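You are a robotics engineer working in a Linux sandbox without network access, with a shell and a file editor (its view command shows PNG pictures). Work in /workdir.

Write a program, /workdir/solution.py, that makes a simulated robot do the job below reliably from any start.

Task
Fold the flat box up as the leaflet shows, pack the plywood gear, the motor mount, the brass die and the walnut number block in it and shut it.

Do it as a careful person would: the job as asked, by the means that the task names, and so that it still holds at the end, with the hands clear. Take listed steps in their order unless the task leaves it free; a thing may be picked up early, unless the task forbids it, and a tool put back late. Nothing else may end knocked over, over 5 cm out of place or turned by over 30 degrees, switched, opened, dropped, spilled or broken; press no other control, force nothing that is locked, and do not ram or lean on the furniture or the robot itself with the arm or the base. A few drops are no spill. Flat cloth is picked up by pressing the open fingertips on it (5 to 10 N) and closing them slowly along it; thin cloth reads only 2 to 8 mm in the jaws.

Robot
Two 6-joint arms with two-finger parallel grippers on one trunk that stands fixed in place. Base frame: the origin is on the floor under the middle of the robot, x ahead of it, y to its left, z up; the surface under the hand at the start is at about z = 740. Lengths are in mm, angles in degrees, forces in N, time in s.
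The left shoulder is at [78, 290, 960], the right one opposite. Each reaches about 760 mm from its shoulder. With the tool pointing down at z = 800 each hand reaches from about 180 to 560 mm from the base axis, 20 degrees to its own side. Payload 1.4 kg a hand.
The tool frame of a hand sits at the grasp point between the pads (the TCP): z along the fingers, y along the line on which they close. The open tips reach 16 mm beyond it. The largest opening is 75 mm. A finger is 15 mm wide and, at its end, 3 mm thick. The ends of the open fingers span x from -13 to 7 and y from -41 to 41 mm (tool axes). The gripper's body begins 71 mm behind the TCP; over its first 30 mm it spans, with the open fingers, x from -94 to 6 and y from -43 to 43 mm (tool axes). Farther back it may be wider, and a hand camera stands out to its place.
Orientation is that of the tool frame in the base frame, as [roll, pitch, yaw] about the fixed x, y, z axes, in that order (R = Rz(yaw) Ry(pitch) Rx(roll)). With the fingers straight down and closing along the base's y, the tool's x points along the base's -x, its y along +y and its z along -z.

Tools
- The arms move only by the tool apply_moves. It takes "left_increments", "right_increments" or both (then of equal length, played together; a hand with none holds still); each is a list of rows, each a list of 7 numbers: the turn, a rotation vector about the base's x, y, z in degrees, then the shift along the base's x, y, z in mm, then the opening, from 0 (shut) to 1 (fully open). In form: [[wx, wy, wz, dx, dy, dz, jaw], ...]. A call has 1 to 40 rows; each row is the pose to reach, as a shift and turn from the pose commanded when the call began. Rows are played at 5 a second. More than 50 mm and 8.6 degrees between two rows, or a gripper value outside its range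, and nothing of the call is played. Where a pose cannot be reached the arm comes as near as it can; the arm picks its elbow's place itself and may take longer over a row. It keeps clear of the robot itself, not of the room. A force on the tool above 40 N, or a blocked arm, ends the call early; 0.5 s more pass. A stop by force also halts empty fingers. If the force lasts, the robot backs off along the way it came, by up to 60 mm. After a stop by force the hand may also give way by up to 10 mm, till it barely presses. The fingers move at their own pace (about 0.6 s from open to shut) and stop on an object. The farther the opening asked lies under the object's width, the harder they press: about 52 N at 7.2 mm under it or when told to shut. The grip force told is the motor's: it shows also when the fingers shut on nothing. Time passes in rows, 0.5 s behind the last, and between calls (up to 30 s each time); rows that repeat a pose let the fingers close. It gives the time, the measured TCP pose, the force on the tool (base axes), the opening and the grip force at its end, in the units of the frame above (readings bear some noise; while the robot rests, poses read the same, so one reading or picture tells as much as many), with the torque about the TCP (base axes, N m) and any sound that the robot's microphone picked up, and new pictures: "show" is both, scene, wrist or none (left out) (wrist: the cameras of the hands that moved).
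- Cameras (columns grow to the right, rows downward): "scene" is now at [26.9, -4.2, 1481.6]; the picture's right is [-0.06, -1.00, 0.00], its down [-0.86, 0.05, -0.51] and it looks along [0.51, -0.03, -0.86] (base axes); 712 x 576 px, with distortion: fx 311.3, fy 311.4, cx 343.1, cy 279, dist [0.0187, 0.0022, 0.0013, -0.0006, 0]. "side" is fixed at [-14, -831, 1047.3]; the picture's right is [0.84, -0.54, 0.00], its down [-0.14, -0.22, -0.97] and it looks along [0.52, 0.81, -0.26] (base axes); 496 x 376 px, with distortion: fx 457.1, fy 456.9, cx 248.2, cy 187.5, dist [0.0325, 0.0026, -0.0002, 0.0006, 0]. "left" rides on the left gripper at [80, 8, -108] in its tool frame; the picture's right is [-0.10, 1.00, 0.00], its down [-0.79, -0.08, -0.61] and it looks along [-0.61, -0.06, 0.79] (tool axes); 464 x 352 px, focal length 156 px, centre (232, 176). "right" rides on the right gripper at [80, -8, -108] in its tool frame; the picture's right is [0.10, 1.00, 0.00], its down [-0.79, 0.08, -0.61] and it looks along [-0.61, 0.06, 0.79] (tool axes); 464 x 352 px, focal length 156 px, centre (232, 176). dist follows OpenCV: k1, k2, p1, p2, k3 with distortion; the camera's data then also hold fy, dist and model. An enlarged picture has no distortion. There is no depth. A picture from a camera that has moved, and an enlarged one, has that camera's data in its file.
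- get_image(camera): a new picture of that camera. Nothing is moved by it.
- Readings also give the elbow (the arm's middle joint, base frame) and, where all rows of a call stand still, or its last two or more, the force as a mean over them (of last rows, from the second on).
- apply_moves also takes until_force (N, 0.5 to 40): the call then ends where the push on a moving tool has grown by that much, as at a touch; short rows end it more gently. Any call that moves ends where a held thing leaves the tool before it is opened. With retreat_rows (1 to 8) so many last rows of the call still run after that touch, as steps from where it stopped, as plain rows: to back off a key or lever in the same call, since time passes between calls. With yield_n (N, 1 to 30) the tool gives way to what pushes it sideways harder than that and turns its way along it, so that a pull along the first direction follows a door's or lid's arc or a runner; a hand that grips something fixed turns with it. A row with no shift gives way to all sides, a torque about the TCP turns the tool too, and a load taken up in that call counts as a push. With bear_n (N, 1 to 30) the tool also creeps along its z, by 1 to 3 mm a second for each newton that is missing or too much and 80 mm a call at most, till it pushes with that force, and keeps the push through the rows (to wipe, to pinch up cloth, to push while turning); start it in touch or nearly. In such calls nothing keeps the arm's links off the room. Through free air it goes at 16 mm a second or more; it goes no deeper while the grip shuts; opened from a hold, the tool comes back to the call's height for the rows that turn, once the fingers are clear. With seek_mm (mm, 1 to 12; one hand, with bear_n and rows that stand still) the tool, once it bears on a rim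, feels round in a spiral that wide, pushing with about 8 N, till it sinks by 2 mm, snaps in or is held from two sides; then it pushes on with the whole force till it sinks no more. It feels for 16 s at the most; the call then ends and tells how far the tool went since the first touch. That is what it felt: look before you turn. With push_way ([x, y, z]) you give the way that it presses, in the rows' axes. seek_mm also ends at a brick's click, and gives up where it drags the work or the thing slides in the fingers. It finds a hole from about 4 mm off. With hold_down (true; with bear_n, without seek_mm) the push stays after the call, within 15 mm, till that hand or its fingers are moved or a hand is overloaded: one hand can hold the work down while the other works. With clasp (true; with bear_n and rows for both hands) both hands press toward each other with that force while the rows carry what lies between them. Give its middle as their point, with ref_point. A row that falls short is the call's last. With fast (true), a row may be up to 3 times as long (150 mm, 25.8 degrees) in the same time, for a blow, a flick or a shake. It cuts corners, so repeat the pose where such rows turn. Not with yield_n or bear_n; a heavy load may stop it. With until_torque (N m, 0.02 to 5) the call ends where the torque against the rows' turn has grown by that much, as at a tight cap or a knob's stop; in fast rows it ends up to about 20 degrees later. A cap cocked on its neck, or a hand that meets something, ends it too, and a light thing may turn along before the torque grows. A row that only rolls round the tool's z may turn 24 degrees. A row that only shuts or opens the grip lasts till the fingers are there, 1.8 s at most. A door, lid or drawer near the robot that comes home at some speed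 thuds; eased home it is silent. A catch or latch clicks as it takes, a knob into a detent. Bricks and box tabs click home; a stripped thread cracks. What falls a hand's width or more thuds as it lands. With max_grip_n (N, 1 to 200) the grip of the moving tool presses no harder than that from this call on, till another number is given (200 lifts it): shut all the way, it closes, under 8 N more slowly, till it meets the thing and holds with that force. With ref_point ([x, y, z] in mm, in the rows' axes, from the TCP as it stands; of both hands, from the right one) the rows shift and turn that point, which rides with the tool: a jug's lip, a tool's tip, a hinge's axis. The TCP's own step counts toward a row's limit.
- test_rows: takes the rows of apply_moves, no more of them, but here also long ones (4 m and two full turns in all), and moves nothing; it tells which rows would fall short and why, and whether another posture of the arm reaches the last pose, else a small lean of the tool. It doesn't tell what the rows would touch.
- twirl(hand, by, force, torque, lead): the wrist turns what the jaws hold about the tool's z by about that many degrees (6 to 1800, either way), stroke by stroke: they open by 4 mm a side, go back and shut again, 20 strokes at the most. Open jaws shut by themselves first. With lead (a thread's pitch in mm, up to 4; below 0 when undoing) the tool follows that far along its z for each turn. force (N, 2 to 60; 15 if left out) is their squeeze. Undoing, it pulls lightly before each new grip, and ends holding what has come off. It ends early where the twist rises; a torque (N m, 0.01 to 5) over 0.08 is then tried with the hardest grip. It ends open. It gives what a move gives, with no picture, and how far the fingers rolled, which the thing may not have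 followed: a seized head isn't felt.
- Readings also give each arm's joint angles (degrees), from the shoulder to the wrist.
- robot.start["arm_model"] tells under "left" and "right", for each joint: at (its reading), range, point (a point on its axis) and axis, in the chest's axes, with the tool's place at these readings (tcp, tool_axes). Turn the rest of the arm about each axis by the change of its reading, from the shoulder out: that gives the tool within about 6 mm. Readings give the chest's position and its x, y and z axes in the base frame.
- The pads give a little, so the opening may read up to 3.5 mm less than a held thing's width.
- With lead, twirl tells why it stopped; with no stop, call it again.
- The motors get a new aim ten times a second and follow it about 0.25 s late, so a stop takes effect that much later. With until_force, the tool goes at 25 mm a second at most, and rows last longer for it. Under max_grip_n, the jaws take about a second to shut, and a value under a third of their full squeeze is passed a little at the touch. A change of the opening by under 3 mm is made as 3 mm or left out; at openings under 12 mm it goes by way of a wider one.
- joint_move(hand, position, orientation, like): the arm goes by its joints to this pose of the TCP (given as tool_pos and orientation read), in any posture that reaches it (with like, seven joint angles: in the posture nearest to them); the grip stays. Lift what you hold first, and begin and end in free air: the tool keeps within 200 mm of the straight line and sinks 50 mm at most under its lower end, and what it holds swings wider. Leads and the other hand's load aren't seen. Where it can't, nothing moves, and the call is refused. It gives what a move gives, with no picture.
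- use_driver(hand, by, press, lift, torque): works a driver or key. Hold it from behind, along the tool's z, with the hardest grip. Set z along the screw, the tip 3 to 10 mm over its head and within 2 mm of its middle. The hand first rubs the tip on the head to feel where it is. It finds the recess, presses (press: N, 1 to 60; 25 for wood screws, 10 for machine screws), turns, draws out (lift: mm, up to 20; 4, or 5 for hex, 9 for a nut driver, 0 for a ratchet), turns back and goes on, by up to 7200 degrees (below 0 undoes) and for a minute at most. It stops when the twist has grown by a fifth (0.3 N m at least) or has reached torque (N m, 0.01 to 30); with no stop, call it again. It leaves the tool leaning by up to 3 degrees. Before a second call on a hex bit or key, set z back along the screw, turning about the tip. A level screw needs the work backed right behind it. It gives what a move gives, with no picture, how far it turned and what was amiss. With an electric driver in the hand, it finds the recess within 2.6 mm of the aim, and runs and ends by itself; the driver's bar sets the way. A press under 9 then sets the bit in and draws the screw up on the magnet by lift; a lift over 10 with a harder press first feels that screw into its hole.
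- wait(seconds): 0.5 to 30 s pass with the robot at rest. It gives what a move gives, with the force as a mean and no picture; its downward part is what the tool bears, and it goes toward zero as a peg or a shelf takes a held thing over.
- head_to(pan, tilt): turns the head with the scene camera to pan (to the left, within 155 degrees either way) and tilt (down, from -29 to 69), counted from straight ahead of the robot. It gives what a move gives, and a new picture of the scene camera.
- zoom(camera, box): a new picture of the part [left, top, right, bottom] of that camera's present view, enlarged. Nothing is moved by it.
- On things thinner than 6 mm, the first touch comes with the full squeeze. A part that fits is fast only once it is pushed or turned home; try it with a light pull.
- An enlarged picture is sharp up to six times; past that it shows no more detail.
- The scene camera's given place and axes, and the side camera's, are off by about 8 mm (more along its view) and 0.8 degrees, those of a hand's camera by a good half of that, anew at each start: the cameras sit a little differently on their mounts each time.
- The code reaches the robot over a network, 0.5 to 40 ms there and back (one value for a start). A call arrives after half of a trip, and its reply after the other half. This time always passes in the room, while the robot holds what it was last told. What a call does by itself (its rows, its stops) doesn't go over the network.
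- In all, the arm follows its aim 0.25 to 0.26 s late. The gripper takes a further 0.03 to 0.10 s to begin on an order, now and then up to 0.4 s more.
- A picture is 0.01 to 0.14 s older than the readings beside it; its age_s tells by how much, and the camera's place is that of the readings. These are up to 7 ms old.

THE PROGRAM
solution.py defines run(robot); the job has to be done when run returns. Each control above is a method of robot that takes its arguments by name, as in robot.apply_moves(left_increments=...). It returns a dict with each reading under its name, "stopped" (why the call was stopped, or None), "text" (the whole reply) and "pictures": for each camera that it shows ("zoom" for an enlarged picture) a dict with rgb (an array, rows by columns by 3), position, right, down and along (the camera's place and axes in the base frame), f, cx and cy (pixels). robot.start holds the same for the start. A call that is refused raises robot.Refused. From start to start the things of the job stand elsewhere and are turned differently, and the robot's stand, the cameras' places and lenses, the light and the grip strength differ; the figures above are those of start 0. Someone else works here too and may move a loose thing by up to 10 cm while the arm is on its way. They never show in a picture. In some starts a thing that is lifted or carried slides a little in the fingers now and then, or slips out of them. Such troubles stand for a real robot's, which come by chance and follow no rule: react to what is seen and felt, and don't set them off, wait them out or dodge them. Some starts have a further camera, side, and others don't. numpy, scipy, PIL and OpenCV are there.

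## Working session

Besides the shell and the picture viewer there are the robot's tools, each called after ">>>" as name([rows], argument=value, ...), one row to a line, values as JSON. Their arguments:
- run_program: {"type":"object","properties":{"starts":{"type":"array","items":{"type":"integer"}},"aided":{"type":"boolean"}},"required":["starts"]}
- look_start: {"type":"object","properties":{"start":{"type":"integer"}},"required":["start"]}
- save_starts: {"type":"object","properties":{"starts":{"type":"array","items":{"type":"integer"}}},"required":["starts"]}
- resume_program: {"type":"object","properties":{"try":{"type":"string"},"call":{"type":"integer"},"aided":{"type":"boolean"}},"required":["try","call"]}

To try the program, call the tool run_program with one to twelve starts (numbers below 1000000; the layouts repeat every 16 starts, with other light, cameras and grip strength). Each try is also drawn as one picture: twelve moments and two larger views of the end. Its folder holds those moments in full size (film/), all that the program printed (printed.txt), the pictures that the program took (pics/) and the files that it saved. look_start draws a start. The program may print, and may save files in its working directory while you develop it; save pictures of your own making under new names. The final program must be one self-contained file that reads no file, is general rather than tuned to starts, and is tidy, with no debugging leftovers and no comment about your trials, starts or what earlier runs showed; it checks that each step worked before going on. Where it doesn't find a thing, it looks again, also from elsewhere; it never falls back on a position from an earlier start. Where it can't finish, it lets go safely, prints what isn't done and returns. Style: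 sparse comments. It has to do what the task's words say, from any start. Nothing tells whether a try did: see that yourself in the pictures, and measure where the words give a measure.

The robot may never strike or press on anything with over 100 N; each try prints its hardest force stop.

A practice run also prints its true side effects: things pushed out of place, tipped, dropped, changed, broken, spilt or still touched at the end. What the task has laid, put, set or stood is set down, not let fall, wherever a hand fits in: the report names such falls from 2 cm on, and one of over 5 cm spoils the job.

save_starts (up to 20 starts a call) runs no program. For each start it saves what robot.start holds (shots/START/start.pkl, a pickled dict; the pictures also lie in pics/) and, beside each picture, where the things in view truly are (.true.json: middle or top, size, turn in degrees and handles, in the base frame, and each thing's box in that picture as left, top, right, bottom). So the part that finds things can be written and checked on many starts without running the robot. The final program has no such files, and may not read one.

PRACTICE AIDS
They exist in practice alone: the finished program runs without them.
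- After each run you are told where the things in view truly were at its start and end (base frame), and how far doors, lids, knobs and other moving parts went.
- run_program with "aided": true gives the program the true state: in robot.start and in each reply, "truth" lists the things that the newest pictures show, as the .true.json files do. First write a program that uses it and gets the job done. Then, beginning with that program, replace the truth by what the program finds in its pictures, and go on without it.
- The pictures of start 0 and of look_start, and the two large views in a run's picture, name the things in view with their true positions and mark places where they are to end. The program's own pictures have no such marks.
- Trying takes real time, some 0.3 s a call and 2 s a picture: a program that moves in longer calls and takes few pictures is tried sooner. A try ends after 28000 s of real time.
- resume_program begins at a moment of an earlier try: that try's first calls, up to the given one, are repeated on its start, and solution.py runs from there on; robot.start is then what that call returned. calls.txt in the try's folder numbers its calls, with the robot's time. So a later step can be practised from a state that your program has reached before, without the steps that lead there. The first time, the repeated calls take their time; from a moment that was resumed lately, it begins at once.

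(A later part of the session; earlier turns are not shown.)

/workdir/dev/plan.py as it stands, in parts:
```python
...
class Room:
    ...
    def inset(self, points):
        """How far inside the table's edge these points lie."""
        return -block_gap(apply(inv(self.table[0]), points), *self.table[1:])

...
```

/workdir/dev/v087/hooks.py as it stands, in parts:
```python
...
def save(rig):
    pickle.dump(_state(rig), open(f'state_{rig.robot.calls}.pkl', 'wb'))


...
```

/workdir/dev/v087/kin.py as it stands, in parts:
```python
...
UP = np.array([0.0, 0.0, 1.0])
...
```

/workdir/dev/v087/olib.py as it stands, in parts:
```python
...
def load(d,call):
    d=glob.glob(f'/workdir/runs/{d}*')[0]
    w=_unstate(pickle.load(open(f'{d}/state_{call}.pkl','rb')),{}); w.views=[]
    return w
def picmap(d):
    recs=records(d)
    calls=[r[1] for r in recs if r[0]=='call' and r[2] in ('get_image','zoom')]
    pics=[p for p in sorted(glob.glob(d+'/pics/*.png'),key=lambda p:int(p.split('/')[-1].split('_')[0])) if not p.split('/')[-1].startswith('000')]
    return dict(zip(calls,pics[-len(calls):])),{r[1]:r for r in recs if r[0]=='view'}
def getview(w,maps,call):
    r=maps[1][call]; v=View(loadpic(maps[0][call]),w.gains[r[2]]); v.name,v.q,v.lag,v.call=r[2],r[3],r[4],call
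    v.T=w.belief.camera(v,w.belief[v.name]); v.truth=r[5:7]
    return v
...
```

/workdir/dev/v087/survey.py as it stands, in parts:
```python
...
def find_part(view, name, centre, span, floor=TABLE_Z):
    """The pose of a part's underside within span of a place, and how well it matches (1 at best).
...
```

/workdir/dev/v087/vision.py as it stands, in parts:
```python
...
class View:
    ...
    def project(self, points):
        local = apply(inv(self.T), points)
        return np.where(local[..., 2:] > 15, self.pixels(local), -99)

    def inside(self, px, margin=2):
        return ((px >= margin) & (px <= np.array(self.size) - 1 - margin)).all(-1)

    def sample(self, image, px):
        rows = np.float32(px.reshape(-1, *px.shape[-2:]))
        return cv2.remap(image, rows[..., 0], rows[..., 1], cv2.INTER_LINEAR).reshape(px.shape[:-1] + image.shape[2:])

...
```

```bash
cd /workdir/dev; cat watch.py; cat pack.py
```

```text
SIDES, WINGS = ('side+', 'side-'), ('wing+', 'wing-')
FRONT_EARS, BACK_EARS = ('front_ear+', 'front_ear-'), ('back_ear+', 'back_ear-')
ROLL = 'front', 'top', 'inner'
GROUPS = [(name,) for name in SIDES] + [('back', 'lid'), ROLL] + [(name,) for name in FRONT_EARS + BACK_EARS + WINGS + ('flap',)]
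LID_STATES = [{'back': back, 'lid': lid} for back, lid in ((40, 10), (55, 25), (75, 35), (90, 60), (90, 91))]


def rolled(front, fold):
    return {'front': front, 'top': 0.42 * fold, 'inner': 0.58 * fold}


def trial_angles(belief, group):
    """Angles to try for creases that are found together, and what speaks against each beforehand."""
    def round_about(names, least, step, most):
        middle, spread = sum(belief[name] for name in names), max(np.hypot(belief.spread(names[0]), belief.spread(names[-1])) / 1.4, 2)
        reach = max(3.5 * spread, least)
        values = middle + step * np.arange(-(reach // step), reach // step + 1)
        values = values[(values > min(middle, 0) - 7) & (values < max(most, middle + 1))]
        return values, np.minimum(((values - middle) / spread) ** 2 / 2, 4 if spread > 4 else 7)

    if len(group) == 1:
        values, against = round_about(group, 130, 1.5, 125)
        return {group[0]: values}, against
    first, against_first = round_about(group[:1], 12, 2.5 if group == ROLL else 1.5, 97)
    second, against_second = round_about(group[1:], 12, 4 if group == ROLL else 2, 186 if group == ROLL else 97)
    first, second = (a.ravel() for a in np.meshgrid(first, second, indexing='ij'))
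    against = np.add.outer(against_first, against_second).ravel()
    if group == ROLL:  # once the front wall has sprung back, so has its fold
        return rolled(first, second), against + 99 * ((first < 70) & (second > 120))
    return dict(zip(group, (first, second))), against


def view_stroke(angles, targets, seed, crease=None):
    """Poses from which a hand's camera sees points of the box's frame, and if asked, how a crease stands."""
    R, rng = leanings(55, 700, seed)[0], np.random.default_rng(seed)
    distance = rng.uniform(190, 430, (len(R), 1))
    eyes = targets[rng.integers(len(targets), size=len(R))] - R @ ry(-14)[:, 2] * distance
    T = poses_of(R, eyes - R @ CAMERA_IN_TOOL['left'][:3, 3])
    cost = (distance[:, 0] - 190) / 50
    if crease:
        poses, names = panel_poses(np.eye(4), angles), [crease, 'inner'] if crease in ROLL else [crease]
        points, along = rim_points(poses, names)
        moved = rim_points(panel_poses(np.eye(4), {**angles, crease: angles[crease] + 1}), names)[0] - points
        rays = points - eyes[:, None]
        shown = nearest_card(poses, eyes, points + 0 * rays) > 0.97
        gain = (shown * np.abs((np.cross(rays, along) * moved).sum(-1)) / (rays * rays).sum(-1)).sum(1)
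        cost = 16 * (1 - gain / (gain.max() + 1e-9))
    stroke = Stroke(T[:, None], 0, shapes_of(angles, [{}]), cost=cost)
    keep = (card_gap(stroke.T[:, 0, :3, 3], panel_poses(np.eye(4), angles)) > 50) & (stroke.T[:, 0, 2, 3] > 90)
    stroke.T, stroke.slack, stroke.cost = stroke.T[keep], stroke.slack[keep], stroke.cost[keep]
    return stroke


class Watcher(Mover):
    """Keeps track of the box, the parts and the room."""
    in_sight = True

    def __init__(self, robot):
        super().__init__(robot)
        self.views, self.glances, self.wanted, self.last_seen = [], 0, tuple(PARTS), {}
        self.wide, *self.first_views = (self.view(name, robot.start['pictures'][name]) for name in ('scene', 'left', 'right'))

    def part_pose(self, name):
        return self.room.blocks[name][0]

    def set_part(self, name, T):
        T = pose(self.belief.box()[:3, :3], T[:3, 3]) if name in ROUND else T
        self.room.blocks[name] = T, PARTS[name] * (-0.5, -0.5, 0), PARTS[name] * (0.5, 0.5, 1)
        self.last_seen[name] = T[:3, 3]
        for other, block in list(self.room.blocks.items()):
            if other.startswith('thing') and np.linalg.norm(block[0][:3, 3] - T[:3, 3]) < 20:
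                del self.room.blocks[other]

    def close_up(self, view, points):
        """A camera's present view, enlarged round these points."""
        px = view.project(points)
        middle = np.clip((px.min(0) + px.max(0)) / 2, 0, view.size)
        half = np.array(view.size) * np.clip((np.ptp(px, axis=0) / view.size).max() * 0.58, 1 / 12, 0.5)
        middle = np.clip(middle, half, view.size - half)
        return self.zoomed(view.name, np.r_[middle - half, middle + half])

    def fit(self, view, reaches=(10, 6, 4, 3)):
        """Updates the belief with a picture, unless the two can't be brought to agree."""
        belief = self.belief
        before = belief.x.copy(), belief.P.copy()
        belief.observe(view, belief.sure(), reaches)
        said = rim_evidence(view, belief.panels(), belief.sure())
        if (said == -1).sum() < 12 + 0.45 * (said > 0.3).sum():
            return True
        belief.x, belief.P = before
        view.T = belief.camera(view, belief[view.name])
        return False

    def locate(self, turn=45):
        """Finds the box anywhere on the table, also if its raised lid stands otherwise than was thought."""
        belief = self.belief
        before = belief.x.copy(), belief.P.copy()
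        self.wide.T = belief.camera(self.wide, belief['scene'])
        shapes = [{**belief.angles(), **lid} for lid in [{}] + LID_STATES * bool(belief['back'] > 27)]
        place, shape, match = find_box(self.wide, shapes, belief['box'][:2], belief['box'][2] + np.arange(-turn, turn, 3))
        belief.put_box(place, 15, 4)
        if shape is not shapes[0]:
            for name in ('back', 'lid'):
                belief.expect(name, shape[name], 10)
        if match > 0.4 and self.fit(self.wide):
            self.views = []
            return True
        belief.x, belief.P = before
        return False

    def look(self, *cameras):
        """Updates the belief with new pictures, and gives whether the box was found in them."""
        found = True
        for name in cameras:
            view = self.close_up(self.wide, rim_points(self.belief.panels(), PANELS)[0][0]) if name == 'scene' else self.picture(name)
            self.belief.loosen(0.5, 0.1)
            if not self.fit(view, (14, 8, 4, 3)):
                self.wide = self.picture('scene')
                self.locate()
                view.T = self.belief.camera(view, self.belief[name])
                found &= self.fit(view)
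            self.views = self.views[-4:] + [view]
        for group in GROUPS:
            self.gauge(group)
        return found

    def gauge(self, group):
        """Tries angles for these creases on the pictures taken since the box was last touched."""
        belief = self.belief
        vague = [name for name in belief.vague() if name not in group]
        if hangs_from(group[0], vague) or group[0] in FRONT_EARS and belief['front'] > 30 and not set(group) & set(belief.vague()):
            return
        names = [name for name in PANELS if hangs_from(name, group) and not hangs_from(name, vague)]
        trials, against = trial_angles(belief, group)
        poses = panel_poses(belief.box(), {**belief.angles(), **trials})
        score = sum(rim_evidence(view, poses, names).sum(1) for view in self.views) - against
        best, points = score.argmax(), rim_points(poses, names)[0]
        others = np.linalg.norm(points - points[best], axis=-1).max(1) > 7
        clear = score[best] - score[others].max() > 5
        bar = 0.8 * score[best] if np.linalg.norm(points[best] - points[against.argmin()], axis=-1).max() < 30 else 0
        if set(group) & set(belief.vague()) or clear and others[against.argmin()] and score[against < 1.2].max() < bar:
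            for name in group:
                if clear:
                    belief.expect(name, trials[name][best], 2.5)
                belief.guess[name] = trials[name][best]
            if clear:
                for view in self.views:
                    belief.observe(view, names, (3, 3))

    def disturb(self, changes={}, shift=3):
        """The box has been touched; changes gives the expected angle and spread of the creases worked on."""
        belief, self.views = self.belief, []
        belief.loosen(shift, shift / 3)
        for name in CREASES:
            if name in changes:
                belief.expect(name, *changes[name])
            elif abs(belief[name]) > 4 or PANELS[name][0] in changes:
                belief.expect(name, belief[name], max(belief.spread(name), 2))

    def glance(self, targets, crease=None, sides=tuple(SIGN), used=()):
        """Brings a hand's camera to where it sees these points, by a short move or, to calibrate, in a posture unlike those used."""
        self.glances += 1
        ways = self.room.ways(view_stroke(self.belief.angles(), np.reshape(targets, (-1, 3)), self.glances, crease), self.belief.box(), sides, 60)

        def merit(way):
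            move = np.abs((way.q[0] - self.arms[way.side].q) * (1.2, 1.2, 1, 0.8, 0.8, 0.7)).max()
            novelty = min([np.linalg.norm((way.q[0] - q) * (2, 1, 1, 1, 1.3, 0.6)) for q in used], default=0)
            return way.score - move / 14 + min(novelty, 100) / 4 - 4 * (arms_gap(self.balls(OTHER[way.side]), way.balls).min() < 30)

        for way in sorted(ways, key=merit, reverse=True)[:8]:
            if arms_gap(self.balls(OTHER[way.side]), way.balls).min() >= 30 or self.park(OTHER[way.side], way.balls):
                if self.try_go(way.side, way.q[0], 0):
                    return way.side

    def measure(self, side):
        """Looks until it is known how every crease stands, or takes the best guess."""
        belief = self.belief
        self.in_sight = self.look(side, 'scene')
        if not self.in_sight:
            for side in SIGN:
                self.park(side, parks=PARKS[::-1])
            self.in_sight = self.look('scene')
        for turn in range(9):
            vague = [group for group in GROUPS if set(group) & set(belief.vague())]
            if not vague:
                return
            crease = 'inner' if vague[0] == ROLL else vague[0][-1]
            angles = {**belief.angles(), **{name: belief.guess.get(name, belief[name]) for name in vague[0]}}
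            side = self.glance(rim_points(panel_poses(np.eye(4), angles), [crease])[0][0].mean(0), crease)
            if side:
                self.look(side)
            if turn % 3 == 2 and set(vague[0]) & set(belief.vague()):
                self.settle_for(vague[0])
        self.settle_for(belief.vague())

    def settle_for(self, names):
        for name in names:
            self.belief.expect(name, self.belief.guess.get(name, self.belief[name]), 3.9)

    def calibrate(self, side, count):
        """Pictures of the box from many postures tell how the arm and its camera truly stand."""
        spots = np.array([(u, v, 0) for u in (-200, -100, 0, 80, 150) for v in (-70, 0, 70)])
        spots, used = spots[apply(self.belief.box(), spots)[:, 0] > 230], []
        for _ in range(count):
            if self.glance(spots, sides=[side], used=used):
                used.append(self.arms[side].q)
                first = self.belief.P[self.belief.parts[side], self.belief.parts[side]].diagonal()[3] > 3
                self.fit(self.picture(side), (24, 14, 8, 4, 3) if first else (16, 8, 4, 3))

    def map_room(self, views):
        for view in views:
            view.T = self.belief.camera(view, self.belief['scene'])
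        self.room.table, self.room.blocks = find_table(views)
        leaflet, shown = find_leaflet(views, self.room.table)
        if shown > 0.1:
            self.room.blocks['leaflet'] = leaflet
        for view in views[::-1]:
            self.map_things(view)

    def map_things(self, view):
        """Notes the loose things that have gone from their places and those that have come into view."""
        blocks = self.room.blocks
        for name, block in list(blocks.items()):
            if block[2][2] < 40 and name != 'leaflet' and is_gone(view, block):
                del blocks[name]
        for name in self.wanted:
            if name not in blocks:
                self.spot(name, view, (560, 0), vec(560, 750), 0.75)
        known = [apply(T, outline(name)) for name, T in self.belief.panels().items()]
        for block in find_things(view, self.room.table, known + [top_of(blocks[name]) for name in ['leaflet', *PARTS] if name in blocks]):
            near = [name for name in blocks if name.startswith('thing') and block_gap(apply(inv(blocks[name][0]), block[0][:3, 3]), *blocks[name][1:]) < 10]
            if not near or block[2][:2].prod() > blocks[near[0]][2][:2].prod():
                blocks[near[0] if near else 'thing %d' % (self.glances + len(blocks) * 1000)] = block

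    def check_things(self):
        self.wide = self.picture('scene')
        self.map_things(self.wide)

    def spot(self, name, view, near, span, least=0.7):
        """Looks for a part in a picture, on the table or on the card."""
        T, match = find_part(view, name, near, span)
        if match < least or self.room.inset(T[:3, 3]) < 0:
            return False
        if card_gap(T[:3, 3], self.belief.panels()) < 3:
            T = find_part(view, name, T[:3, 3], 8, TABLE_Z + CARD)[0]
        self.set_part(name, T)
        return True

    def spot_closely(self, name, view, near, span):
        return self.spot(name, self.close_up(view, near + vec(span, span, 0) * [[0.8], [-0.8]]), near, span)

    def survey(self):
        """Finds everything and calibrates the arms, with looks past each arm in turn."""
        self.belief.put_box((350, 0, 0), 30, 5)
        if not self.locate(180):
            raise Trouble('the flat box is not to be seen')
        views = [self.wide]
        self.map_room(views)
        while self.first_views:
            self.fit(self.first_views.pop(), (24, 14, 8, 4, 3))
        for side in ('left', 'right'):
            self.park(side, parks=PARKS[::-1])
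        for side in (None, 'right', 'left'):
            if side:
                self.park(OTHER[side], parks=PARKS[::-1])
                self.calibrate(side, 9)
            self.wide = self.picture('scene')
            self.fit(self.wide)
            self.look('scene')
            views.append(self.wide)
            self.map_room(views)


# Room for the parts in the box's frame, clear of the ears, the wings and the flap.
CELLS = [(u, v, CARD / 2) for u in (-38, 22) for v in (-36, 36)]
OPEN_BOX = {**dict.fromkeys(CREASES, 88), 'back': 38, 'lid': 0}
PACKING_LOW, PACKING_HIGH = vec(-75, -77, -99), vec(60, 77, 99)


def grasp_poses(places, yaws, pitch):
    """Tool poses [place, yaw] for gripping a part whose underside lies at these places."""
    tip = np.asarray(places, float)[:, None] + (10 + 3 * abs(np.sin(np.radians(pitch)))) * UP
    return tip_poses(turns(2, yaws) @ ry(pitch) @ DOWN, tip) @ pose(p=(0, 0, 7))


def rake_stroke(angles, name, part, pulls, costs):
    """The shut fingers reach out over a part, hook its far edge or its hole, and draw it along the table."""
< truncated lines 290-357 >
...put.side)
                if pick.score + put.score > best[0]:
                    best = pick.score + put.score, (pick, put)
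        return best[1]

    def close_in(self, name, way):
        """Brings the hand over a part and gives how the part is seen to lie from there, compared with what was thought.
        A part that has been found again where it was last missed is only hidden."""
        self.make_room(way)
        self.go(way)
        thought = self.part_pose(name)
        place = thought[:3, 3]
        if not (self.spot(name, self.picture(way.side), place, 30, 0.55) or np.linalg.norm(place - self.missed) < 12
                or self.spot_closely(name, self.wide, place, 130)):
            del self.room.blocks[name]
            self.missed = place
            raise Mishap('the %s is not where it was' % name)
        self.missed = UP
        seen = min((self.part_pose(name) @ pose(rz(a)) for a in (0, 180)), key=lambda T: strides(T, thought, 1, 1))
        seen = pose(thought[:3, :3], seen[:3, 3]) if name in ROUND else seen
        if strides(seen, thought, 18, 14) > 1:
            raise Mishap('the %s has been moved' % name)
        return seen @ inv(thought)

    def transfer(self, name, pick, put, packing):
        side, arm, box = pick.side, self.arms[pick.side], self.belief.box()
        width, grasp = put.opening[0] - 10, inv(self.part_pose(name)) @ box @ pick.T[1]
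        T = self.close_in(name, pick) @ box @ pick.T
        self.follow(side, [T[0], *descent(T[1])], pick.opening[0], max_grip_n=200)
        self.play({side: [T[1]] * 5}, {side: 0})
        del self.room.blocks[name]
        self.carried = side, T
        holding = lambda: width - 8 < arm.width < width + 4
        if not holding():
            raise Mishap('the %s is not in the jaws' % name)
        self.follow(side, T[0])
        self.make_room(put)
        self.go(put, opening=0)
        if packing:
            self.look(side)
        T = (self.belief.box() if packing else box) @ put.T
        self.follow(side, [T[1], *descent(T[2])], mm=12)
        if not holding():
            raise Mishap('the %s has slipped' % name)
        self.carried = None
        self.set_part(name, lifted(T[2] @ inv(grasp), -0.5 * UP))
        self.play({side: [T[2]] * 4}, {side: put.opening[0] / 75})
        self.follow(side, T[[1, 0]])
        self.spot(name, self.picture(side), self.part_pose(name)[:3, 3], 25)

    def awkwardness(self, name, places):
        """How much too far off, or too close to other things, a part would lie at these places."""
        wanting = (arm_reach(places) - 520, 1.5 * (105 - self.room.gap(places + 160 * UP)),
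                   90 - card_gap(places + 70 * UP, self.belief.panels()), (50 - self.room.gap(places + 9 * UP, (name,))) / 2)
        return np.maximum(wanting, 0).sum(0)

    def rake_way(self, name):
        """A way of drawing a part to where it is easier to grip."""
        box, T = self.belief.box(), self.part_pose(name)
        pulls = np.concatenate([turns(2, np.arange(0, 360, 10))[:, :, 0] * length for length in (30, 65)])
        rims = apply(T, part_rim(name)) + 9 * UP + pulls[:, None] * vec(0, 0.5, 1)[:, None, None, None]
        gaps = np.minimum(np.minimum(self.room.gap(rims, (name,)), card_gap(rims, self.belief.panels())), self.room.inset(rims)).min(2)
        gain = self.awkwardness(name, T[:3, 3]) - self.awkwardness(name, T[:3, 3] + pulls)
        good = (gaps[1:] > np.minimum(gaps[0], 8)).all(0) & (gain > 0.4 * np.linalg.norm(pulls, axis=1))
        if not good.any():
            return None
        stroke = rake_stroke(self.belief.angles(), name, inv(box) @ T, pulls[good] @ box[:3, :3], -gain[good] / 8)
        return next(iter(self.room.ways(stroke, box, tried=90, touched=(name,))), None)

    def rake(self, name, way):
        T = self.belief.box() @ way.T
        T = self.close_in(name, way) @ T
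        self.follow(way.side, T, 0, way.pushes, mm=8)
        place = self.part_pose(name)[:3, 3] + (T[5] - T[4])[:3, 3] / 2
        del self.room.blocks[name]
        self.spot(name, self.picture(way.side), place, 55, 0.6)

    def handle(self, action, name, way, *more):
        self.tries['handle', name] += 1
        if self.tries['handle', name] > 16:
            raise Trouble('the %s can not be brought to its place' % name)
        try:
            action(name, way, *more)
        except Mishap:
            if self.carried and self.arms[way.side].width < 20:
                self.last_seen[name] = self.arms[way.side].tool()[:3, 3] * (1, 1, 0) + TABLE_Z * UP
            self.withdraw()
            if name not in self.room.blocks:
                self.spot(name, self.picture(way.side), self.last_seen[name], 130)
            self.disturb()
            self.measure(way.side)
        self.seek()

    def seek(self):
        """Looks for the parts that are missing, in the box and where they were, with the arms in other places each time."""
        for turn in range(11):
            self.check_things()
            places = {name: (self.last_seen.get(name, vec(600, 50, TABLE_Z)), self.belief.box()[:3, 3]) for name in PARTS}
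            missing = [name for name in PARTS if name not in self.room.blocks
                       and not (turn and any(self.spot_closely(name, self.wide, near, 220) for near in places[name]))]
            if not missing:
                return
            name, near = missing[0], places[missing[0]][turn // 2 % 2]
            if side := turn % 2 and self.glance(apply(inv(self.belief.box()), near)):
                view = self.picture(side)
                if not self.spot(name, view, near, 250):
                    self.spot_closely(name, view, near, 110)
            else:
                for side in SIGN:
                    self.park(side, parks=np.roll(PARKS[::-1], -turn, 0))
        raise Trouble('the %s is not to be seen' % name)

    def set_aside(self, name, goal, plans, shunned=UP):
        """Puts a part at a handy place on the table where there is room left, well away from a shunned point."""
        spots = plan_grid((450, 0), (280, 700), 14, TABLE_Z).reshape(-1, 3)
        distance = np.linalg.norm(spots - self.part_pose(name)[:3, 3], axis=1)
        keep = (self.room.inset(spots) > 42) & (arm_reach(spots) < 600) & (spots[:, 0] > 230) & (distance > 40)
        keep &= (np.linalg.norm(spots - shunned, axis=1) > 200) & (self.room.gap(spots + 160 * UP) > 105)
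        spots, distance = spots[keep], distance[keep]
        room = np.minimum(self.room_left(spots + 3 * UP, goal, plans) - 50, self.room.gap(spots + 5 * UP, (name,)) - 46)
        cost = distance / 100 + np.maximum(25 - room, 0) / 6 + np.maximum(arm_reach(spots) - 530, 0) / 10
        cost += 5 * ~self.wide.inside(self.wide.project(spots), 45)
        order = [i for i in np.argsort(cost) if room[i] > 0]
        order = order[:6] + order[6:200:10]
        if ways := order and self.transfer_ways(name, spots[order], cost[order], goal):
            self.handle(self.transfer, name, *ways, False)
        return bool(ways)

    def draw_nearer(self, name):
        if way := self.rake_way(name):
            self.handle(self.rake, name, way)
        return bool(way)

    def bring_near(self, name, goal, plans=()):
        return self.set_aside(name, goal, plans) or self.draw_nearer(name)

    def pack_one(self, name):
        shifts = np.array([(du, dv, 0) for du in (-5, 0, 5) for dv in (-6, 0, 6)])
        places = apply(self.belief.box(), (np.array(CELLS)[:, None] + shifts).reshape(-1, 3))
        if ways := self.transfer_ways(name, places, np.tile(np.linalg.norm(shifts, axis=1) / 3, len(CELLS))):
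            self.handle(self.transfer, name, *ways, True)
        return bool(ways)

    def nearest_first(self, names):
        return sorted(names, key=lambda name: arm_reach(self.part_pose(name)[:3, 3]))

    def pack(self):
        self.seek()
        while left := self.nearest_first(name for name in PARTS if not self.is_packed(name)):
            if any(map(self.pack_one, left)) or any(self.bring_near(name, self.belief.box()) for name in left):
                self.room.margin = 10
            elif self.room.margin > 0:
                self.room.margin -= 5
            else:
                raise Trouble('the %s can not be reached' % left[0])

    def carry_way(self, goal):
        box, angles = self.belief.box(), self.belief.angles()
        path = np.array([blend(box, goal, t) for t in (0, 0, 0, 0.25, 0.5, 0.75, 1, 1, 1)])
        rims = rim_points(panel_poses(path[2:7], angles), PANELS)[0][:, ::2]
        gaps = self.room.gap(rims).min(1)
        if gaps[1:].min() < min(gaps[0] - 2, 10):
            return None
        strokes = [carry_stroke(angles, name, roll) for name in SIDES if angles[name] > 55 for roll in (-10, 5)] or [slide_stroke(angles)]
        return max((way for stroke in strokes for way in self.room.ways(stroke, path)), key=lambda way: way.score, default=None)

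    def places_for_box(self):
        """Poses in front of the robot at which the box's base is on the table and the blank clear of everything, the likely ones first."""
        x, y, heading = (a.ravel() for a in np.meshgrid(np.arange(320, 500, 20), np.arange(-240, 120, 20), np.arange(50, 111, 6)))
        boxes = poses_of(turns(2, heading), np.c_[x, y, 0 * x + FLOOR_Z])
        corners = outline('base') @ np.swapaxes(boxes[:, :3, :3], 1, 2) + boxes[:, None, :3, 3]
        gap = self.room.gap(rim_points(panel_poses(boxes, self.belief.angles()), PANELS)[0][:, ::4]).min(1)
        inset = self.room.inset(corners).min(1)
        cost = np.hypot(np.hypot((x - 400) / 35, (y + 70) / 70), (heading - 82) / 12) + np.maximum(70 - gap, 0) / 30 + np.maximum(25 - inset, 0) / 20
        return [boxes[i] for i in np.argsort(cost) if gap[i] > 15 and inset[i] > -5]

    def best_places(self, urgency):
        """Poses for the box, with the ways of carrying it there and of as many coming steps as can be done there."""
        coming, found, hard = coming_steps(self.belief.angles(), self.tries), [], []
        here = self.belief.box()
        for count, box in enumerate([here] + self.places_for_box()[:240]):
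            most = max([len(plans) for _, _, plans, _ in found], default=1)
            if any(i < most and not self.plan(coming[i][1], box) for i in hard):
                continue
            carry = box is here or self.carry_way(box)
            plans = list(takewhile(bool, (self.plan(choices, box) for _, choices in coming))) if carry else []
            if carry and len(plans) < len(coming):
                hard = [len(plans)] + [i for i in hard if i != len(plans)]
            if plans:
                scores = [min(plan[0] / (len(plan) - 1), 8) for plan in plans]
                found.append((10 * len(plans) + min(scores) + np.mean(scores) + urgency * scores[0] + 2 * (box is here), box, plans, carry))
            if sum(len(plans) == len(coming) for _, _, plans, _ in found) >= 5:
                break
        return sorted(found, key=lambda item: -item[0])

    def room_left(self, points, goal, ways):
        """How far points just above the table are from the box on its way to a goal, and from the hands on theirs."""
        box, angles = self.belief.box(), self.belief.angles()
        gaps = [card_gap(points, panel_poses(blend(box, goal, t), angles)) for t in np.linspace(0, 1, 6)]
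        for way in ways:
            step, ball = np.nonzero(way.balls[..., 2] - RADII < TABLE_Z + 30)
            gaps.append((np.linalg.norm(points[:, None, :2] - way.balls[step, ball, :2], axis=-1) - RADII[ball]).min(1, initial=999))
        return np.min(gaps, 0)

    def is_awkward(self, name, goal):
        """Whether a part would be hard to grip with the box standing open at a goal."""
        with self.room.without(set(PARTS) - {name}):
            return not any(picks and picks[0].score > -13 for *_, picks in self.picks(name, goal, OPEN_BOX))

    def clear_for(self, goal, ways):
        """Sets aside the parts that would be in the way of the box or the hands, and fetches those that would be out of reach."""
        in_way = lambda name: self.room_left(apply(self.part_pose(name), part_rim(name)) + 3 * UP, goal, ways).min() < 12
        while due := self.nearest_first(name for name in self.wanted if in_way(name) or self.is_awkward(name, goal)):
            place = self.part_pose(due[0])[:3, 3]
            crowd = [name for name in self.nearest_first(PARTS) if 0 < np.linalg.norm(self.part_pose(name)[:3, 3] - place) < 190]
            if not any(self.bring_near(name, goal, ways) for name in due) and not any(self.set_aside(name, goal, ways, place) for name in crowd):
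                break
        return not any(map(in_way, self.wanted))

    def relocate(self, step):
        """Sets aside the parts that are in the way and slides the box to where the hands can get at this step and those after it."""
        self.tries['relocate', step] += 1
        if self.tries['relocate', step] > 5:
            raise Trouble('there is no place where the hands can get at the box')
        if self.wanted:
            self.seek()
        with self.room.without(PARTS):
            places = self.best_places(self.tries['relocate', step] ** 2 / 2)
        for _, goal, plans, carry in places[:6]:
            ways = [way for plan in plans for way in plan[1:]] + [carry] * (carry is not True)
            if self.clear_for(goal, ways) and (way := carry is True or self.carry_way(goal)):
                if way is not True:
                    self.attempt(self.carry, {side: (self.belief[side], 5) for side in SIDES if self.belief[side] > 55}, way, goal)
                self.placed = strides(self.belief.box(), goal, 25, 7) < 1
                return

    def fold_up(self):
        while steps := next_steps(self.belief.angles(), self.tries):
            if is_latched(self.belief.angles()) and self.clicks < 2 and self.tries['roll', 'front'] < 3:
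                steps = [('roll', 'front')]
            ready = self.placed or steps[0][1] in SIDES or self.tries['relocate', steps[0]] > 1
            if not (ready and self.take(steps)):
                self.relocate(steps[0])

    def close(self):
        self.wanted, step = (), ('shut', 'lid')
        for name in PARTS:
            self.room.blocks.pop(name, None)
        while not is_shut(self.belief.angles()):
            if not self.take([step]):
                self.relocate(step)
        if not self.in_sight:
            raise Mishap('the box is not to be seen')

    def persist(self, stage):
        """Runs a stage, and takes it up again after a mishap between its steps."""
        for turn in range(7):
            try:
                if turn:
                    self.withdraw()
                    self.disturb()
                    self.measure('right')
                return stage()
            except (Mishap, self.robot.Refused) as mishap:
                reason = mishap
        raise Trouble(reason)
```

```bash
cd /workdir/dev; cat olib.py t5.py; ls ../runs/089_start124 ../runs/089_start124/pics | head -80; python3 lg.py 089_start124 | head -30 | cut -c1-700
```

```text
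from lib import *
import os
os.chdir('/tmp')
exec(open('/workdir/dev/hooks.py').read()); exec(open('/workdir/dev/dev.py').read())
def load(d,call):
    d=glob.glob(f'/workdir/runs/{d}*')[0]
    w=_unstate(pickle.load(open(f'{d}/state_{call}.pkl','rb')),{}); w.views=[]
    return w
def picmap(d):
    recs=records(d)
    calls=[r[1] for r in recs if r[0]=='call' and r[2] in ('get_image','zoom')]
    pics=[p for p in sorted(glob.glob(d+'/pics/*.png'),key=lambda p:int(p.split('/')[-1].split('_')[0])) if not p.split('/')[-1].startswith('000')]
    return dict(zip(calls,pics[-len(calls):])),{r[1]:r for r in recs if r[0]=='view'}
def getview(w,maps,call):
    r=maps[1][call]; v=View(loadpic(maps[0][call]),w.gains[r[2]]); v.name,v.q,v.lag,v.call=r[2],r[3],r[4],call
    v.T=w.belief.camera(v,w.belief[v.name]); v.truth=r[5:7]
    return v
def shots(d,state,calls,k=1.5,path='/tmp/a.png',cols=3):
    w=load(d,state); maps=picmap(glob.glob(f'/workdir/runs/{d}*')[0]); ims=[]
    for c in calls:
        v=getview(w,maps,c); im=overlay(v,w.belief.panels(),k=k*464/v.size[0],found=False); cv2.putText(im,str(c),(4,18),0,0.6,(255,255,0),2); ims.append(im)
    montage(ims,min(cols,len(ims)),path)
from olib import *
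import sys
def pics(d,calls,cols=3,w=520):
    d=glob.glob(f'/workdir/runs/{d}*')[0]; m=picmap(d)[0]; ims=[]
    for c in calls:
        c=min([k for k in m if k>=c]); im=np.array(Image.open(m[c]).convert('RGB')); im=cv2.resize(im,(w,int(w*0.78)),interpolation=cv2.INTER_AREA if im.shape[1]>w else cv2.INTER_CUBIC)
        im=np.clip(im*(125/im.mean()),0,255).astype(np.uint8); cv2.putText(im,str(c),(4,18),0,0.6,(255,255,0),2); ims.append(im)
    montage(ims,min(cols,len(ims)),'/tmp/a.png')
if __name__=='__main__': pics(sys.argv[1],list(map(int,sys.argv[2:])))
../runs/089_start124:
calls.txt
film
film.png
log.txt
pics
printed.txt
rec.pkl
solution.py
state_46.pkl
state_53.pkl
state_55.pkl
state_62.pkl
state_64.pkl
state_65.pkl

../runs/089_start124/pics:
000_left.json
000_left.png
000_right.json
000_right.png
000_scene.json
000_scene.png
000_side.json
000_side.png
005_scene.json
005_scene.png
006_zoom.json
006_zoom.png
010_right.json
010_right.png
013_right.json
013_right.png
015_right.json
015_right.png
018_right.json
018_right.png
020_right.json
020_right.png
023_right.json
023_right.png
026_right.json
026_right.png
028_right.json
028_right.png
031_right.json
031_right.png
032_scene.json
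032_scene.png
033_zoom.json
033_zoom.png
038_left.json
038_left.png
040_left.json
040_left.png
043_left.json
043_left.png
045_left.json
045_left.png
048_left.json
048_left.png
050_left.json
050_left.png
053_left.json
053_left.png
055_left.json
055_left.png
058_left.json
058_left.png
059_scene.json
059_scene.png
060_zoom.json
060_zoom.png
061_scene.json
061_scene.png
064_right.json
064_right.png
070_right.json
070_right.png
071_zoom.json
 locT
46 t106 surveyed 250 -143 48 e-11 3 0.1 | leaflet 363 -424 gear 500 -20 die 644 26 block 372 105 7018 512 164
47 t106 s46 prise side- R 13 13 m53 g0 s- 25/26 @56 scene mount no
56 t128 s55 prise side- R 13 13 m62 g0 s- 43/43 @65 scene mount no
65 t142 no way for [ prise side+ bend side- ]
65 t142 relocate prise side+  @66 scene mount no @70 scene mount no @71 scene mount no @72 scene mount no @74 L mount no @75 L mount no @76 scene mount no @77 scene mount no @78 scene mount no @81 scene mount no @82 scene mount no @83 scene mount no @85 R mount no @86 R mount no @87 scene mount no @88 scene mount no @89 scene mount no @92 scene mount no @93 scene mount no @94 scene mount no @96 L mount no @97 L mount no @98 scene mount no @99 scene mount no @100 scene mount no @103 scene mount no @104 scene mount no @105 scene mount no @107 R mount no @108 R mount no @109 scene mount no @110 scene mount no @111 scene mount no @114 scene mount no @115 scene mount no @116 scene mount no @118 L
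TROUBLE the mount is not to be seen [ persist call fold_up relocate relocate seek ]
end 227.5 { front : 0 s- : 43 top : 0 fe- : 0 fe+ : 0 inner : 0 s+ : 0 back : 0 be- : 0 lid : 0 w- : 0 be+ : 0} 
```

```bash
cd /workdir/dev; export OMP_NUM_THREADS=1 OPENBLAS_NUM_THREADS=1; python3 t5.py 089_start124 66 71 74 75 85 86; python3 - <<'E'
from PIL import Image
im=Image.open('/workdir/runs/089_start124/pics/061_scene.png').resize((1424,1152),Image.BICUBIC); im.save('/tmp/b.png')
E
```

```text
(no output)
```

View /tmp/a.png

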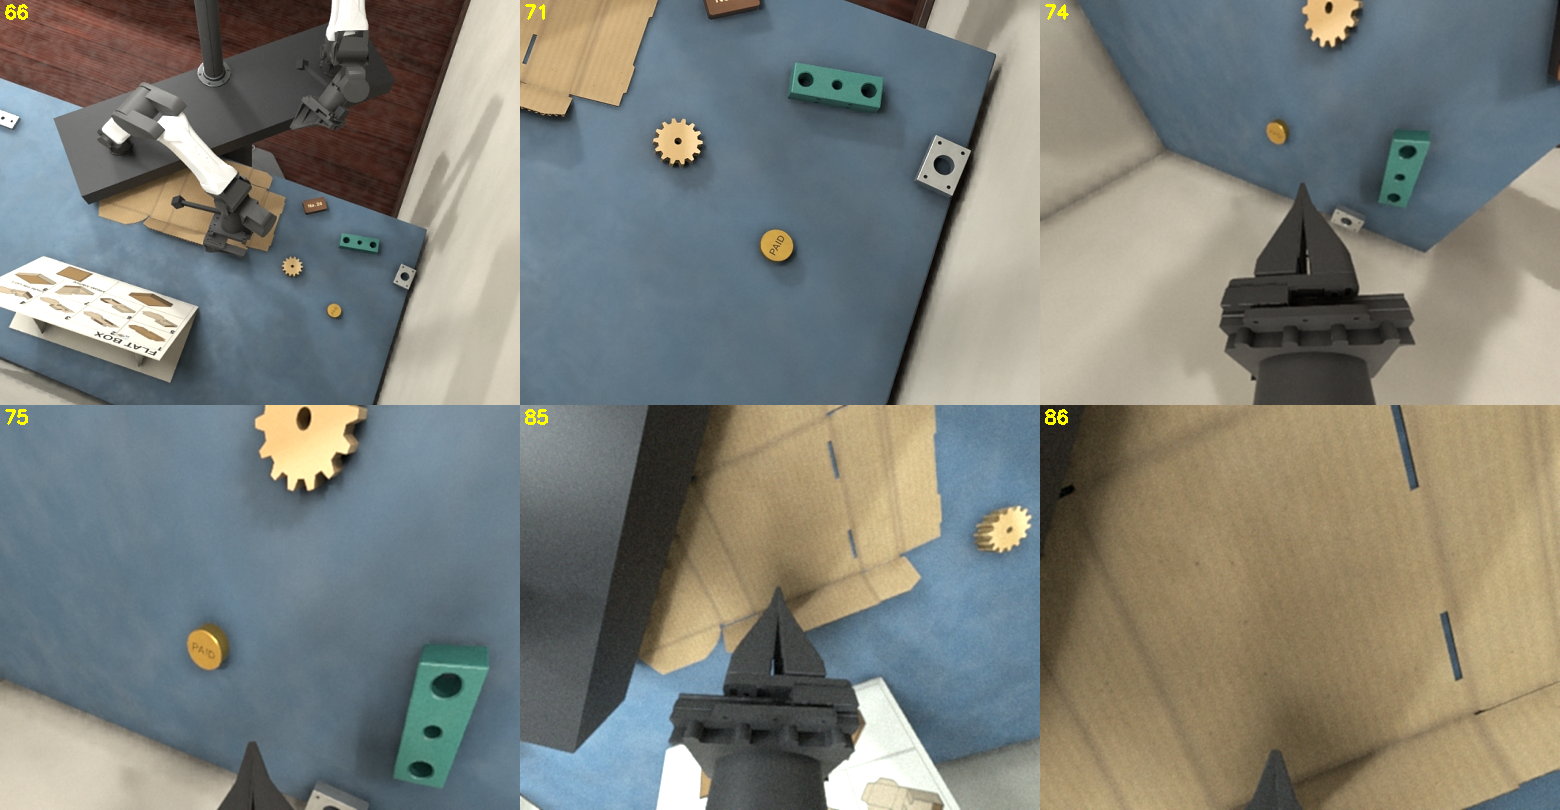

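View /tmp/b.png

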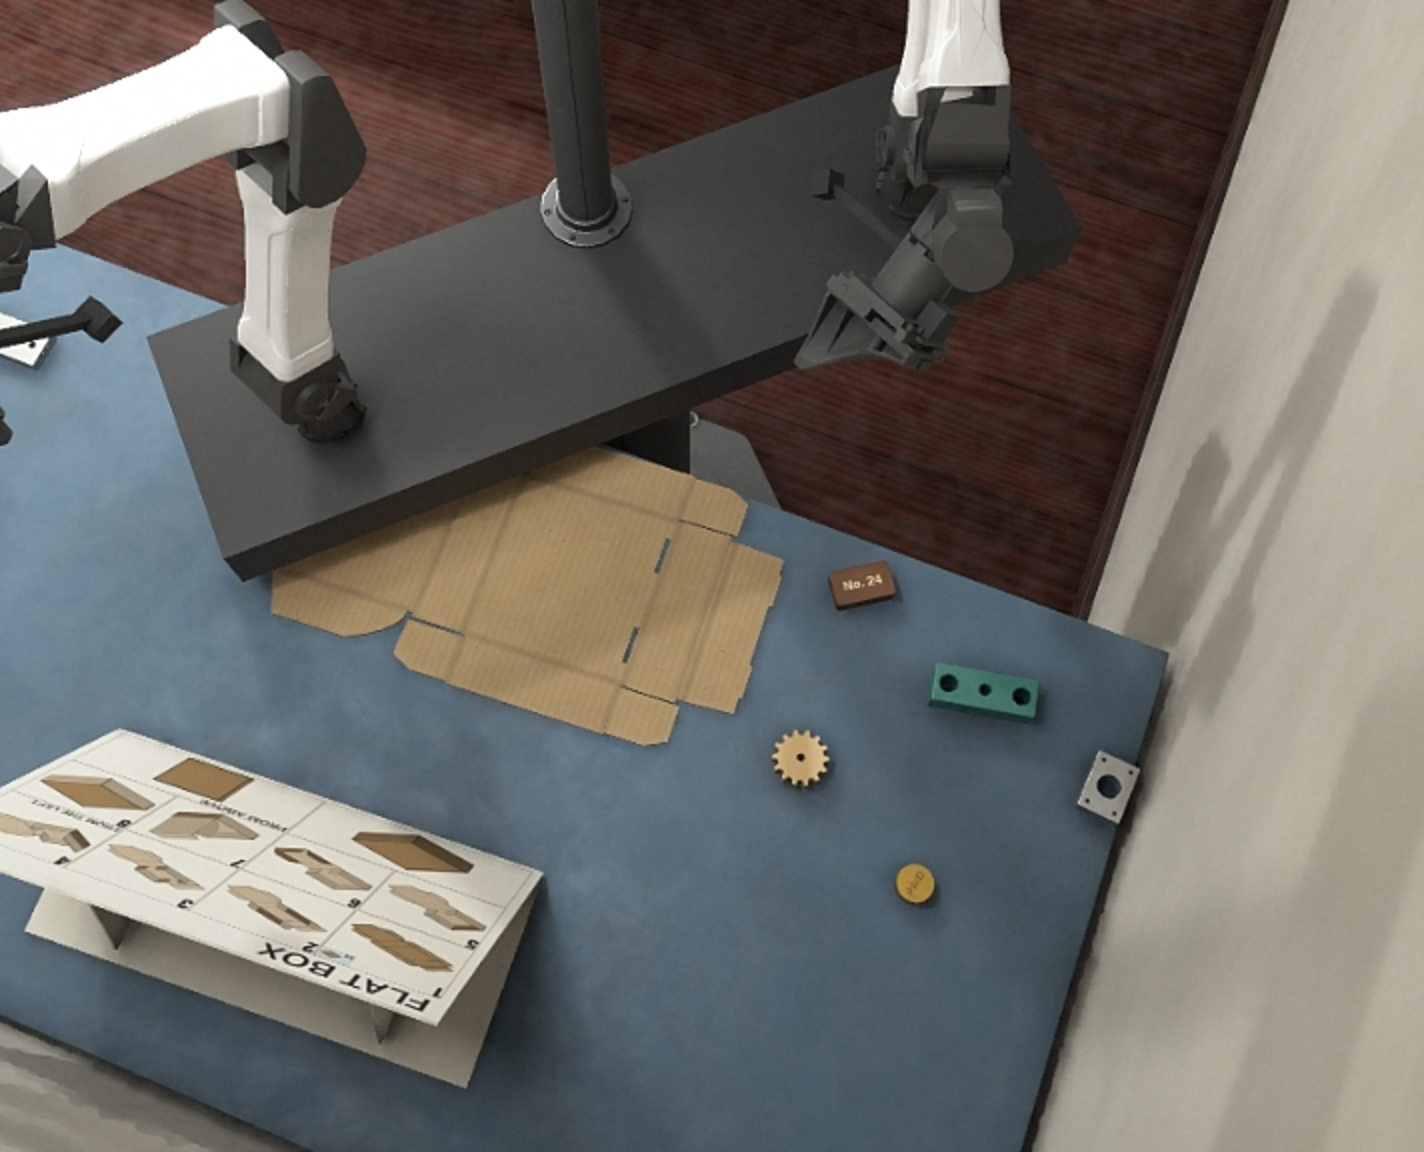

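```bash
cd /workdir/dev; export OMP_NUM_THREADS=1 OPENBLAS_NUM_THREADS=1; cat > g8.py <<'E'
from olib import *
d=glob.glob('/workdir/runs/089_start124')[0]
w=load('089_start124',65); maps=picmap(d)
for c in sorted(maps[0]):
    if c not in maps[1]: continue
    v=getview(w,maps,c)
    p=np.array([647,228,740.])
    if not v.inside(v.project(p+16*UP),8): continue
    T,m=find_part(v,'motor mount',p,40)
    px=v.project(T[:3,3]+16*UP+T[:3,0]*20)
    print(c,v.name,v.size,T[:3,3].round(),round(float(m),2),'inset',round(float(w.room.inset(T[:3,3]))),'tint',v.sample(v.tint,px[None]),'hue',v.sample(v.hue,px[None]))
E
python3 g8.py; cat g5.py g6.py g7.py ds.py; ls -la /tmp/set.pkl; grep -n "def inset" -A8 plan.py; grep -l "mount 6[3-5][0-9] 2[1-4][0-9]" ../runs/*/log.txt
```

```text
3 scene (712, 576) [635. 227. 740.] 0.6 inset 22 tint [0.1] hue [0.]
9 right (464, 352) [632. 224. 740.] -0.16 inset 26 tint [0.1] hue [0.]
11 right (464, 352) [656. 200. 740.] -0.15 inset 26 tint [0.] hue [0.]
15 right (464, 352) [632. 224. 740.] -0.29 inset 26 tint [0.] hue [0.]
17 right (464, 352) [634. 225. 740.] -0.17 inset 24 tint [0.1] hue [0.]
19 right (464, 352) [669. 200. 740.] -0.65 inset 17 tint [0.1] hue [0.]
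24 scene (712, 576) [635. 227. 740.] 0.6 inset 22 tint [0.] hue [0.]
28 left (464, 352) [687. 185. 740.] -0.28 inset 14 tint [0.] hue [-0.]
36 left (464, 352) [632. 229. 740.] -0.38 inset 23 tint [0.1] hue [0.]
40 left (464, 352) [661. 229. 740.] -0.72 inset 2 tint [0.1] hue [-0.]
44 left (464, 352) [634. 225. 740.] -0.22 inset 24 tint [0.1] hue [0.]
45 scene (712, 576) [635. 227. 740.] 0.65 inset 22 tint [0.1] hue [0.]
47 scene (712, 576) [635. 227. 740.] 0.65 inset 22 tint [0.1] hue [0.]
49 right (464, 352) [677. 215. 740.] 0.23 inset 0 tint [-0.] hue [-0.]
54 right (464, 352) [633. 231. 740.] -0.01 inset 21 tint [0.] hue [0.]
56 scene (712, 576) [635. 227. 740.] 0.65 inset 22 tint [0.1] hue [0.]
59 right (464, 352) [638. 264. 740.] -0.05 inset -6 tint [0.] hue [0.]
63 right (464, 352) [665. 270. 740.] -0.27 inset -30 tint [0.] hue [0.]
65 scene (712, 576) [635. 227. 740.] 0.65 inset 22 tint [0.1] hue [0.]
66 scene (712, 576) [635. 227. 740.] 0.65 inset 22 tint [0.1] hue [0.]
70 scene (712, 576) [635. 227. 740.] 0.6 inset 22 tint [0.] hue [0.]
71 scene (712, 577) [635. 227. 740.] 0.57 inset 22 tint [0.] hue [0.]
74 left (464, 352) [632. 224. 740.] 0.03 inset 26 tint [0.1] hue [0.]
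76 scene (712, 576) [635. 227. 740.] 0.63 inset 22 tint [0.1] hue [0.]
77 scene (712, 577) [635. 227. 740.] 0.59 inset 22 tint [0.1] hue [0.]
81 scene (712, 576) [635. 227. 740.] 0.6 inset 22 tint [0.] hue [0.]
82 scene (712, 577) [635. 227. 740.] 0.57 inset 22 tint [0.] hue [0.]
87 scene (712, 576) [635. 227. 740.] 0.6 inset 22 tint [0.] hue [0.]
88 scene (712, 577) [635. 227. 740.] 0.57 inset 22 tint [0.] hue [0.]
92 scene (712, 576) [635. 227. 740.] 0.6 inset 22 tint [0.] hue [0.]
93 scene (712, 577) [635. 227. 740.] 0.57 inset 22 tint [0.] hue [0.]
96 left (464, 352) [634. 225. 740.] 0.04 inset 24 tint [0.1] hue [0.]
98 scene (712, 576) [635. 227. 740.] 0.61 inset 22 tint [0.1] hue [0.]
99 scene (712, 577) [635. 227. 740.] 0.58 inset 22 tint [0.1] hue [0.]
103 scene (712, 576) [635. 227. 740.] 0.61 inset 22 tint [0.] hue [0.]
104 scene (712, 577) [635. 227. 740.] 0.57 inset 22 tint [0.] hue [0.]
107 right (464, 352) [612. 209. 740.] 0.11 inset 51 tint [0.] hue [0.]
109 scene (712, 576) [635. 227. 740.] 0.6 inset 22 tint [0.] hue [0.]
110 scene (712, 577) [635. 227. 740.] 0.57 inset 22 tint [0.] hue [0.]
114 scene (712, 576) [635. 227. 740.] 0.6 inset 22 tint [0.] hue [0.]
115 scene (712, 577) [635. 227. 740.] 0.57 inset 22 tint [0.1] hue [0.]
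118 left (464, 352) [634. 225. 740.] 0.1 inset 24 tint [0.1] hue [0.]
120 scene (712, 576) [635. 227. 740.] 0.62 inset 22 tint [0.1] hue [0.]
121 scene (712, 577) [635. 227. 740.] 0.59 inset 22 tint [0.1] hue [0.]
127 scene (712, 576) [635. 227. 740.] 0.6 inset 22 tint [0.] hue [0.]
import pickle,numpy as np,glob
R=sum((pickle.load(open(f,'rb')) for f in glob.glob('/tmp/res?.pkl')),[])
for name in dict.fromkeys(r[3] for r in R):
    for k in ('wide','zoom','hand'):
        rs=[r for r in R if r[3]==name and r[2]==k]
        for inbox in (False,True):
            t=np.array([r[4][0] for r in rs if r[4] and r[4][2]==inbox])
            if len(t): print(name,k,'box' if inbox else 'table',len(t),'true',np.quantile(t,[.1,.25,.5,.75,.9]).round(2))
        f=sorted(rs,key=lambda r:-r[5][0])
        print('      false',[(r[0][-3:],r[1],round(float(r[5][0]),2),tuple(int(a) for a in r[5][1])) for r in f[:4]],np.median([r[5][0] for r in f]).round(2))
from ds import *
from g3 import find_teeth
idx={(o['run'],o['call']):o for o in S}
out=[]
for run in sorted({o['run'] for o in S}):
    for r in records('/workdir/runs/'+run):
        if r[0]=='spot' and np.max(r[5])<200 and (run,r[1]) in idx:
            o=idx[run,r[1]]; name=r[2]; v=vw(o); v.T=r[3]
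            if name=='plywood gear': xy,m=find_teeth(v,r[4],r[5],TABLE_Z)
            else: T,m=find_part(v,name,r[4],r[5]); xy=T[:2,3]
            e=np.linalg.norm(xy-where(o,name)[:2]) if name in o['things'] else -1
            old=find_part(v,name,r[4],r[5])[1] if name=='plywood gear' else m
            out.append((name,r[5],round(float(m),2),int(e),run[-3:],r[1],round(float(old),2)))
pickle.dump(out,open('/tmp/spots.pkl','wb'))
for name in PARTS:
    for span in sorted({x[1] for x in out}):
        xs=sorted([x for x in out if x[0]==name and x[1]==span],key=lambda x:x[2])
        if xs: print(name,span,len(xs),np.quantile([x[2] for x in xs],[.25,.5,.75]).round(2),'low:',[x[2:4] for x in xs[:7]],'off:',[x[2:] for x in xs if x[3]>9 and x[2]>0.45][-6:])
from lib import *
rows=[]
for d in sorted(glob.glob('/workdir/shots/*'),key=lambda p:int(p.split('/')[-1])):
    i=int(d.split('/')[-1]); st=start(i); pic=st['pictures']['scene']; v=View(pic,colour_gains('scene',pic))
    tr=json.load(open(glob.glob(d+'/pics/*scene*.true.json')[0])); tr={t['name']:t for t in (tr if isinstance(tr,list) else tr['things'])}
    out=[]
    for name in PARTS:
        t=time.time(); T,m=find_part(v,name,(560,0),vec(560,750))
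        e=np.linalg.norm(T[:2,3]-tr[name]['centre'][:2]) if name in tr else -1
        out.append('%.2f/%d'%(m,e))
    print(i,*out,end=' | ')
from olib import *
S=pickle.load(open('/tmp/set.pkl','rb'))
def vw(o):
    v=View(loadpic(o['path']),o['gains']); v.T=o['T']; v.name=o['cam']; return v
def where(o,name):
    t=o['things'][name]; return np.r_[np.array(t['centre'][:2])+o['off'],t['foot_top_z'][0]]
def kind(o): return 'zoom' if o['zoom'] else 'wide' if o['cam']=='scene' else 'hand'
-rw-r--r-- 1 agent agent 9144264 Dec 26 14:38 /tmp/set.pkl
67:    def inset(self, points):
68-        """How far inside the table's edge these points lie."""
69-        return -block_gap(apply(inv(self.table[0]), points), *self.table[1:])
70-
71-    def slack(self, balls, touched=()):
72-        slack = np.minimum(body_gap(balls) - 14, table_slack(balls))
73-        for name, (T, low, high) in self.blocks.items():
74-            gap = block_gap(seen_from(T, balls), low, high) - RADII
75-            near = 99 if name in touched else 2 * (gap - 3)
```

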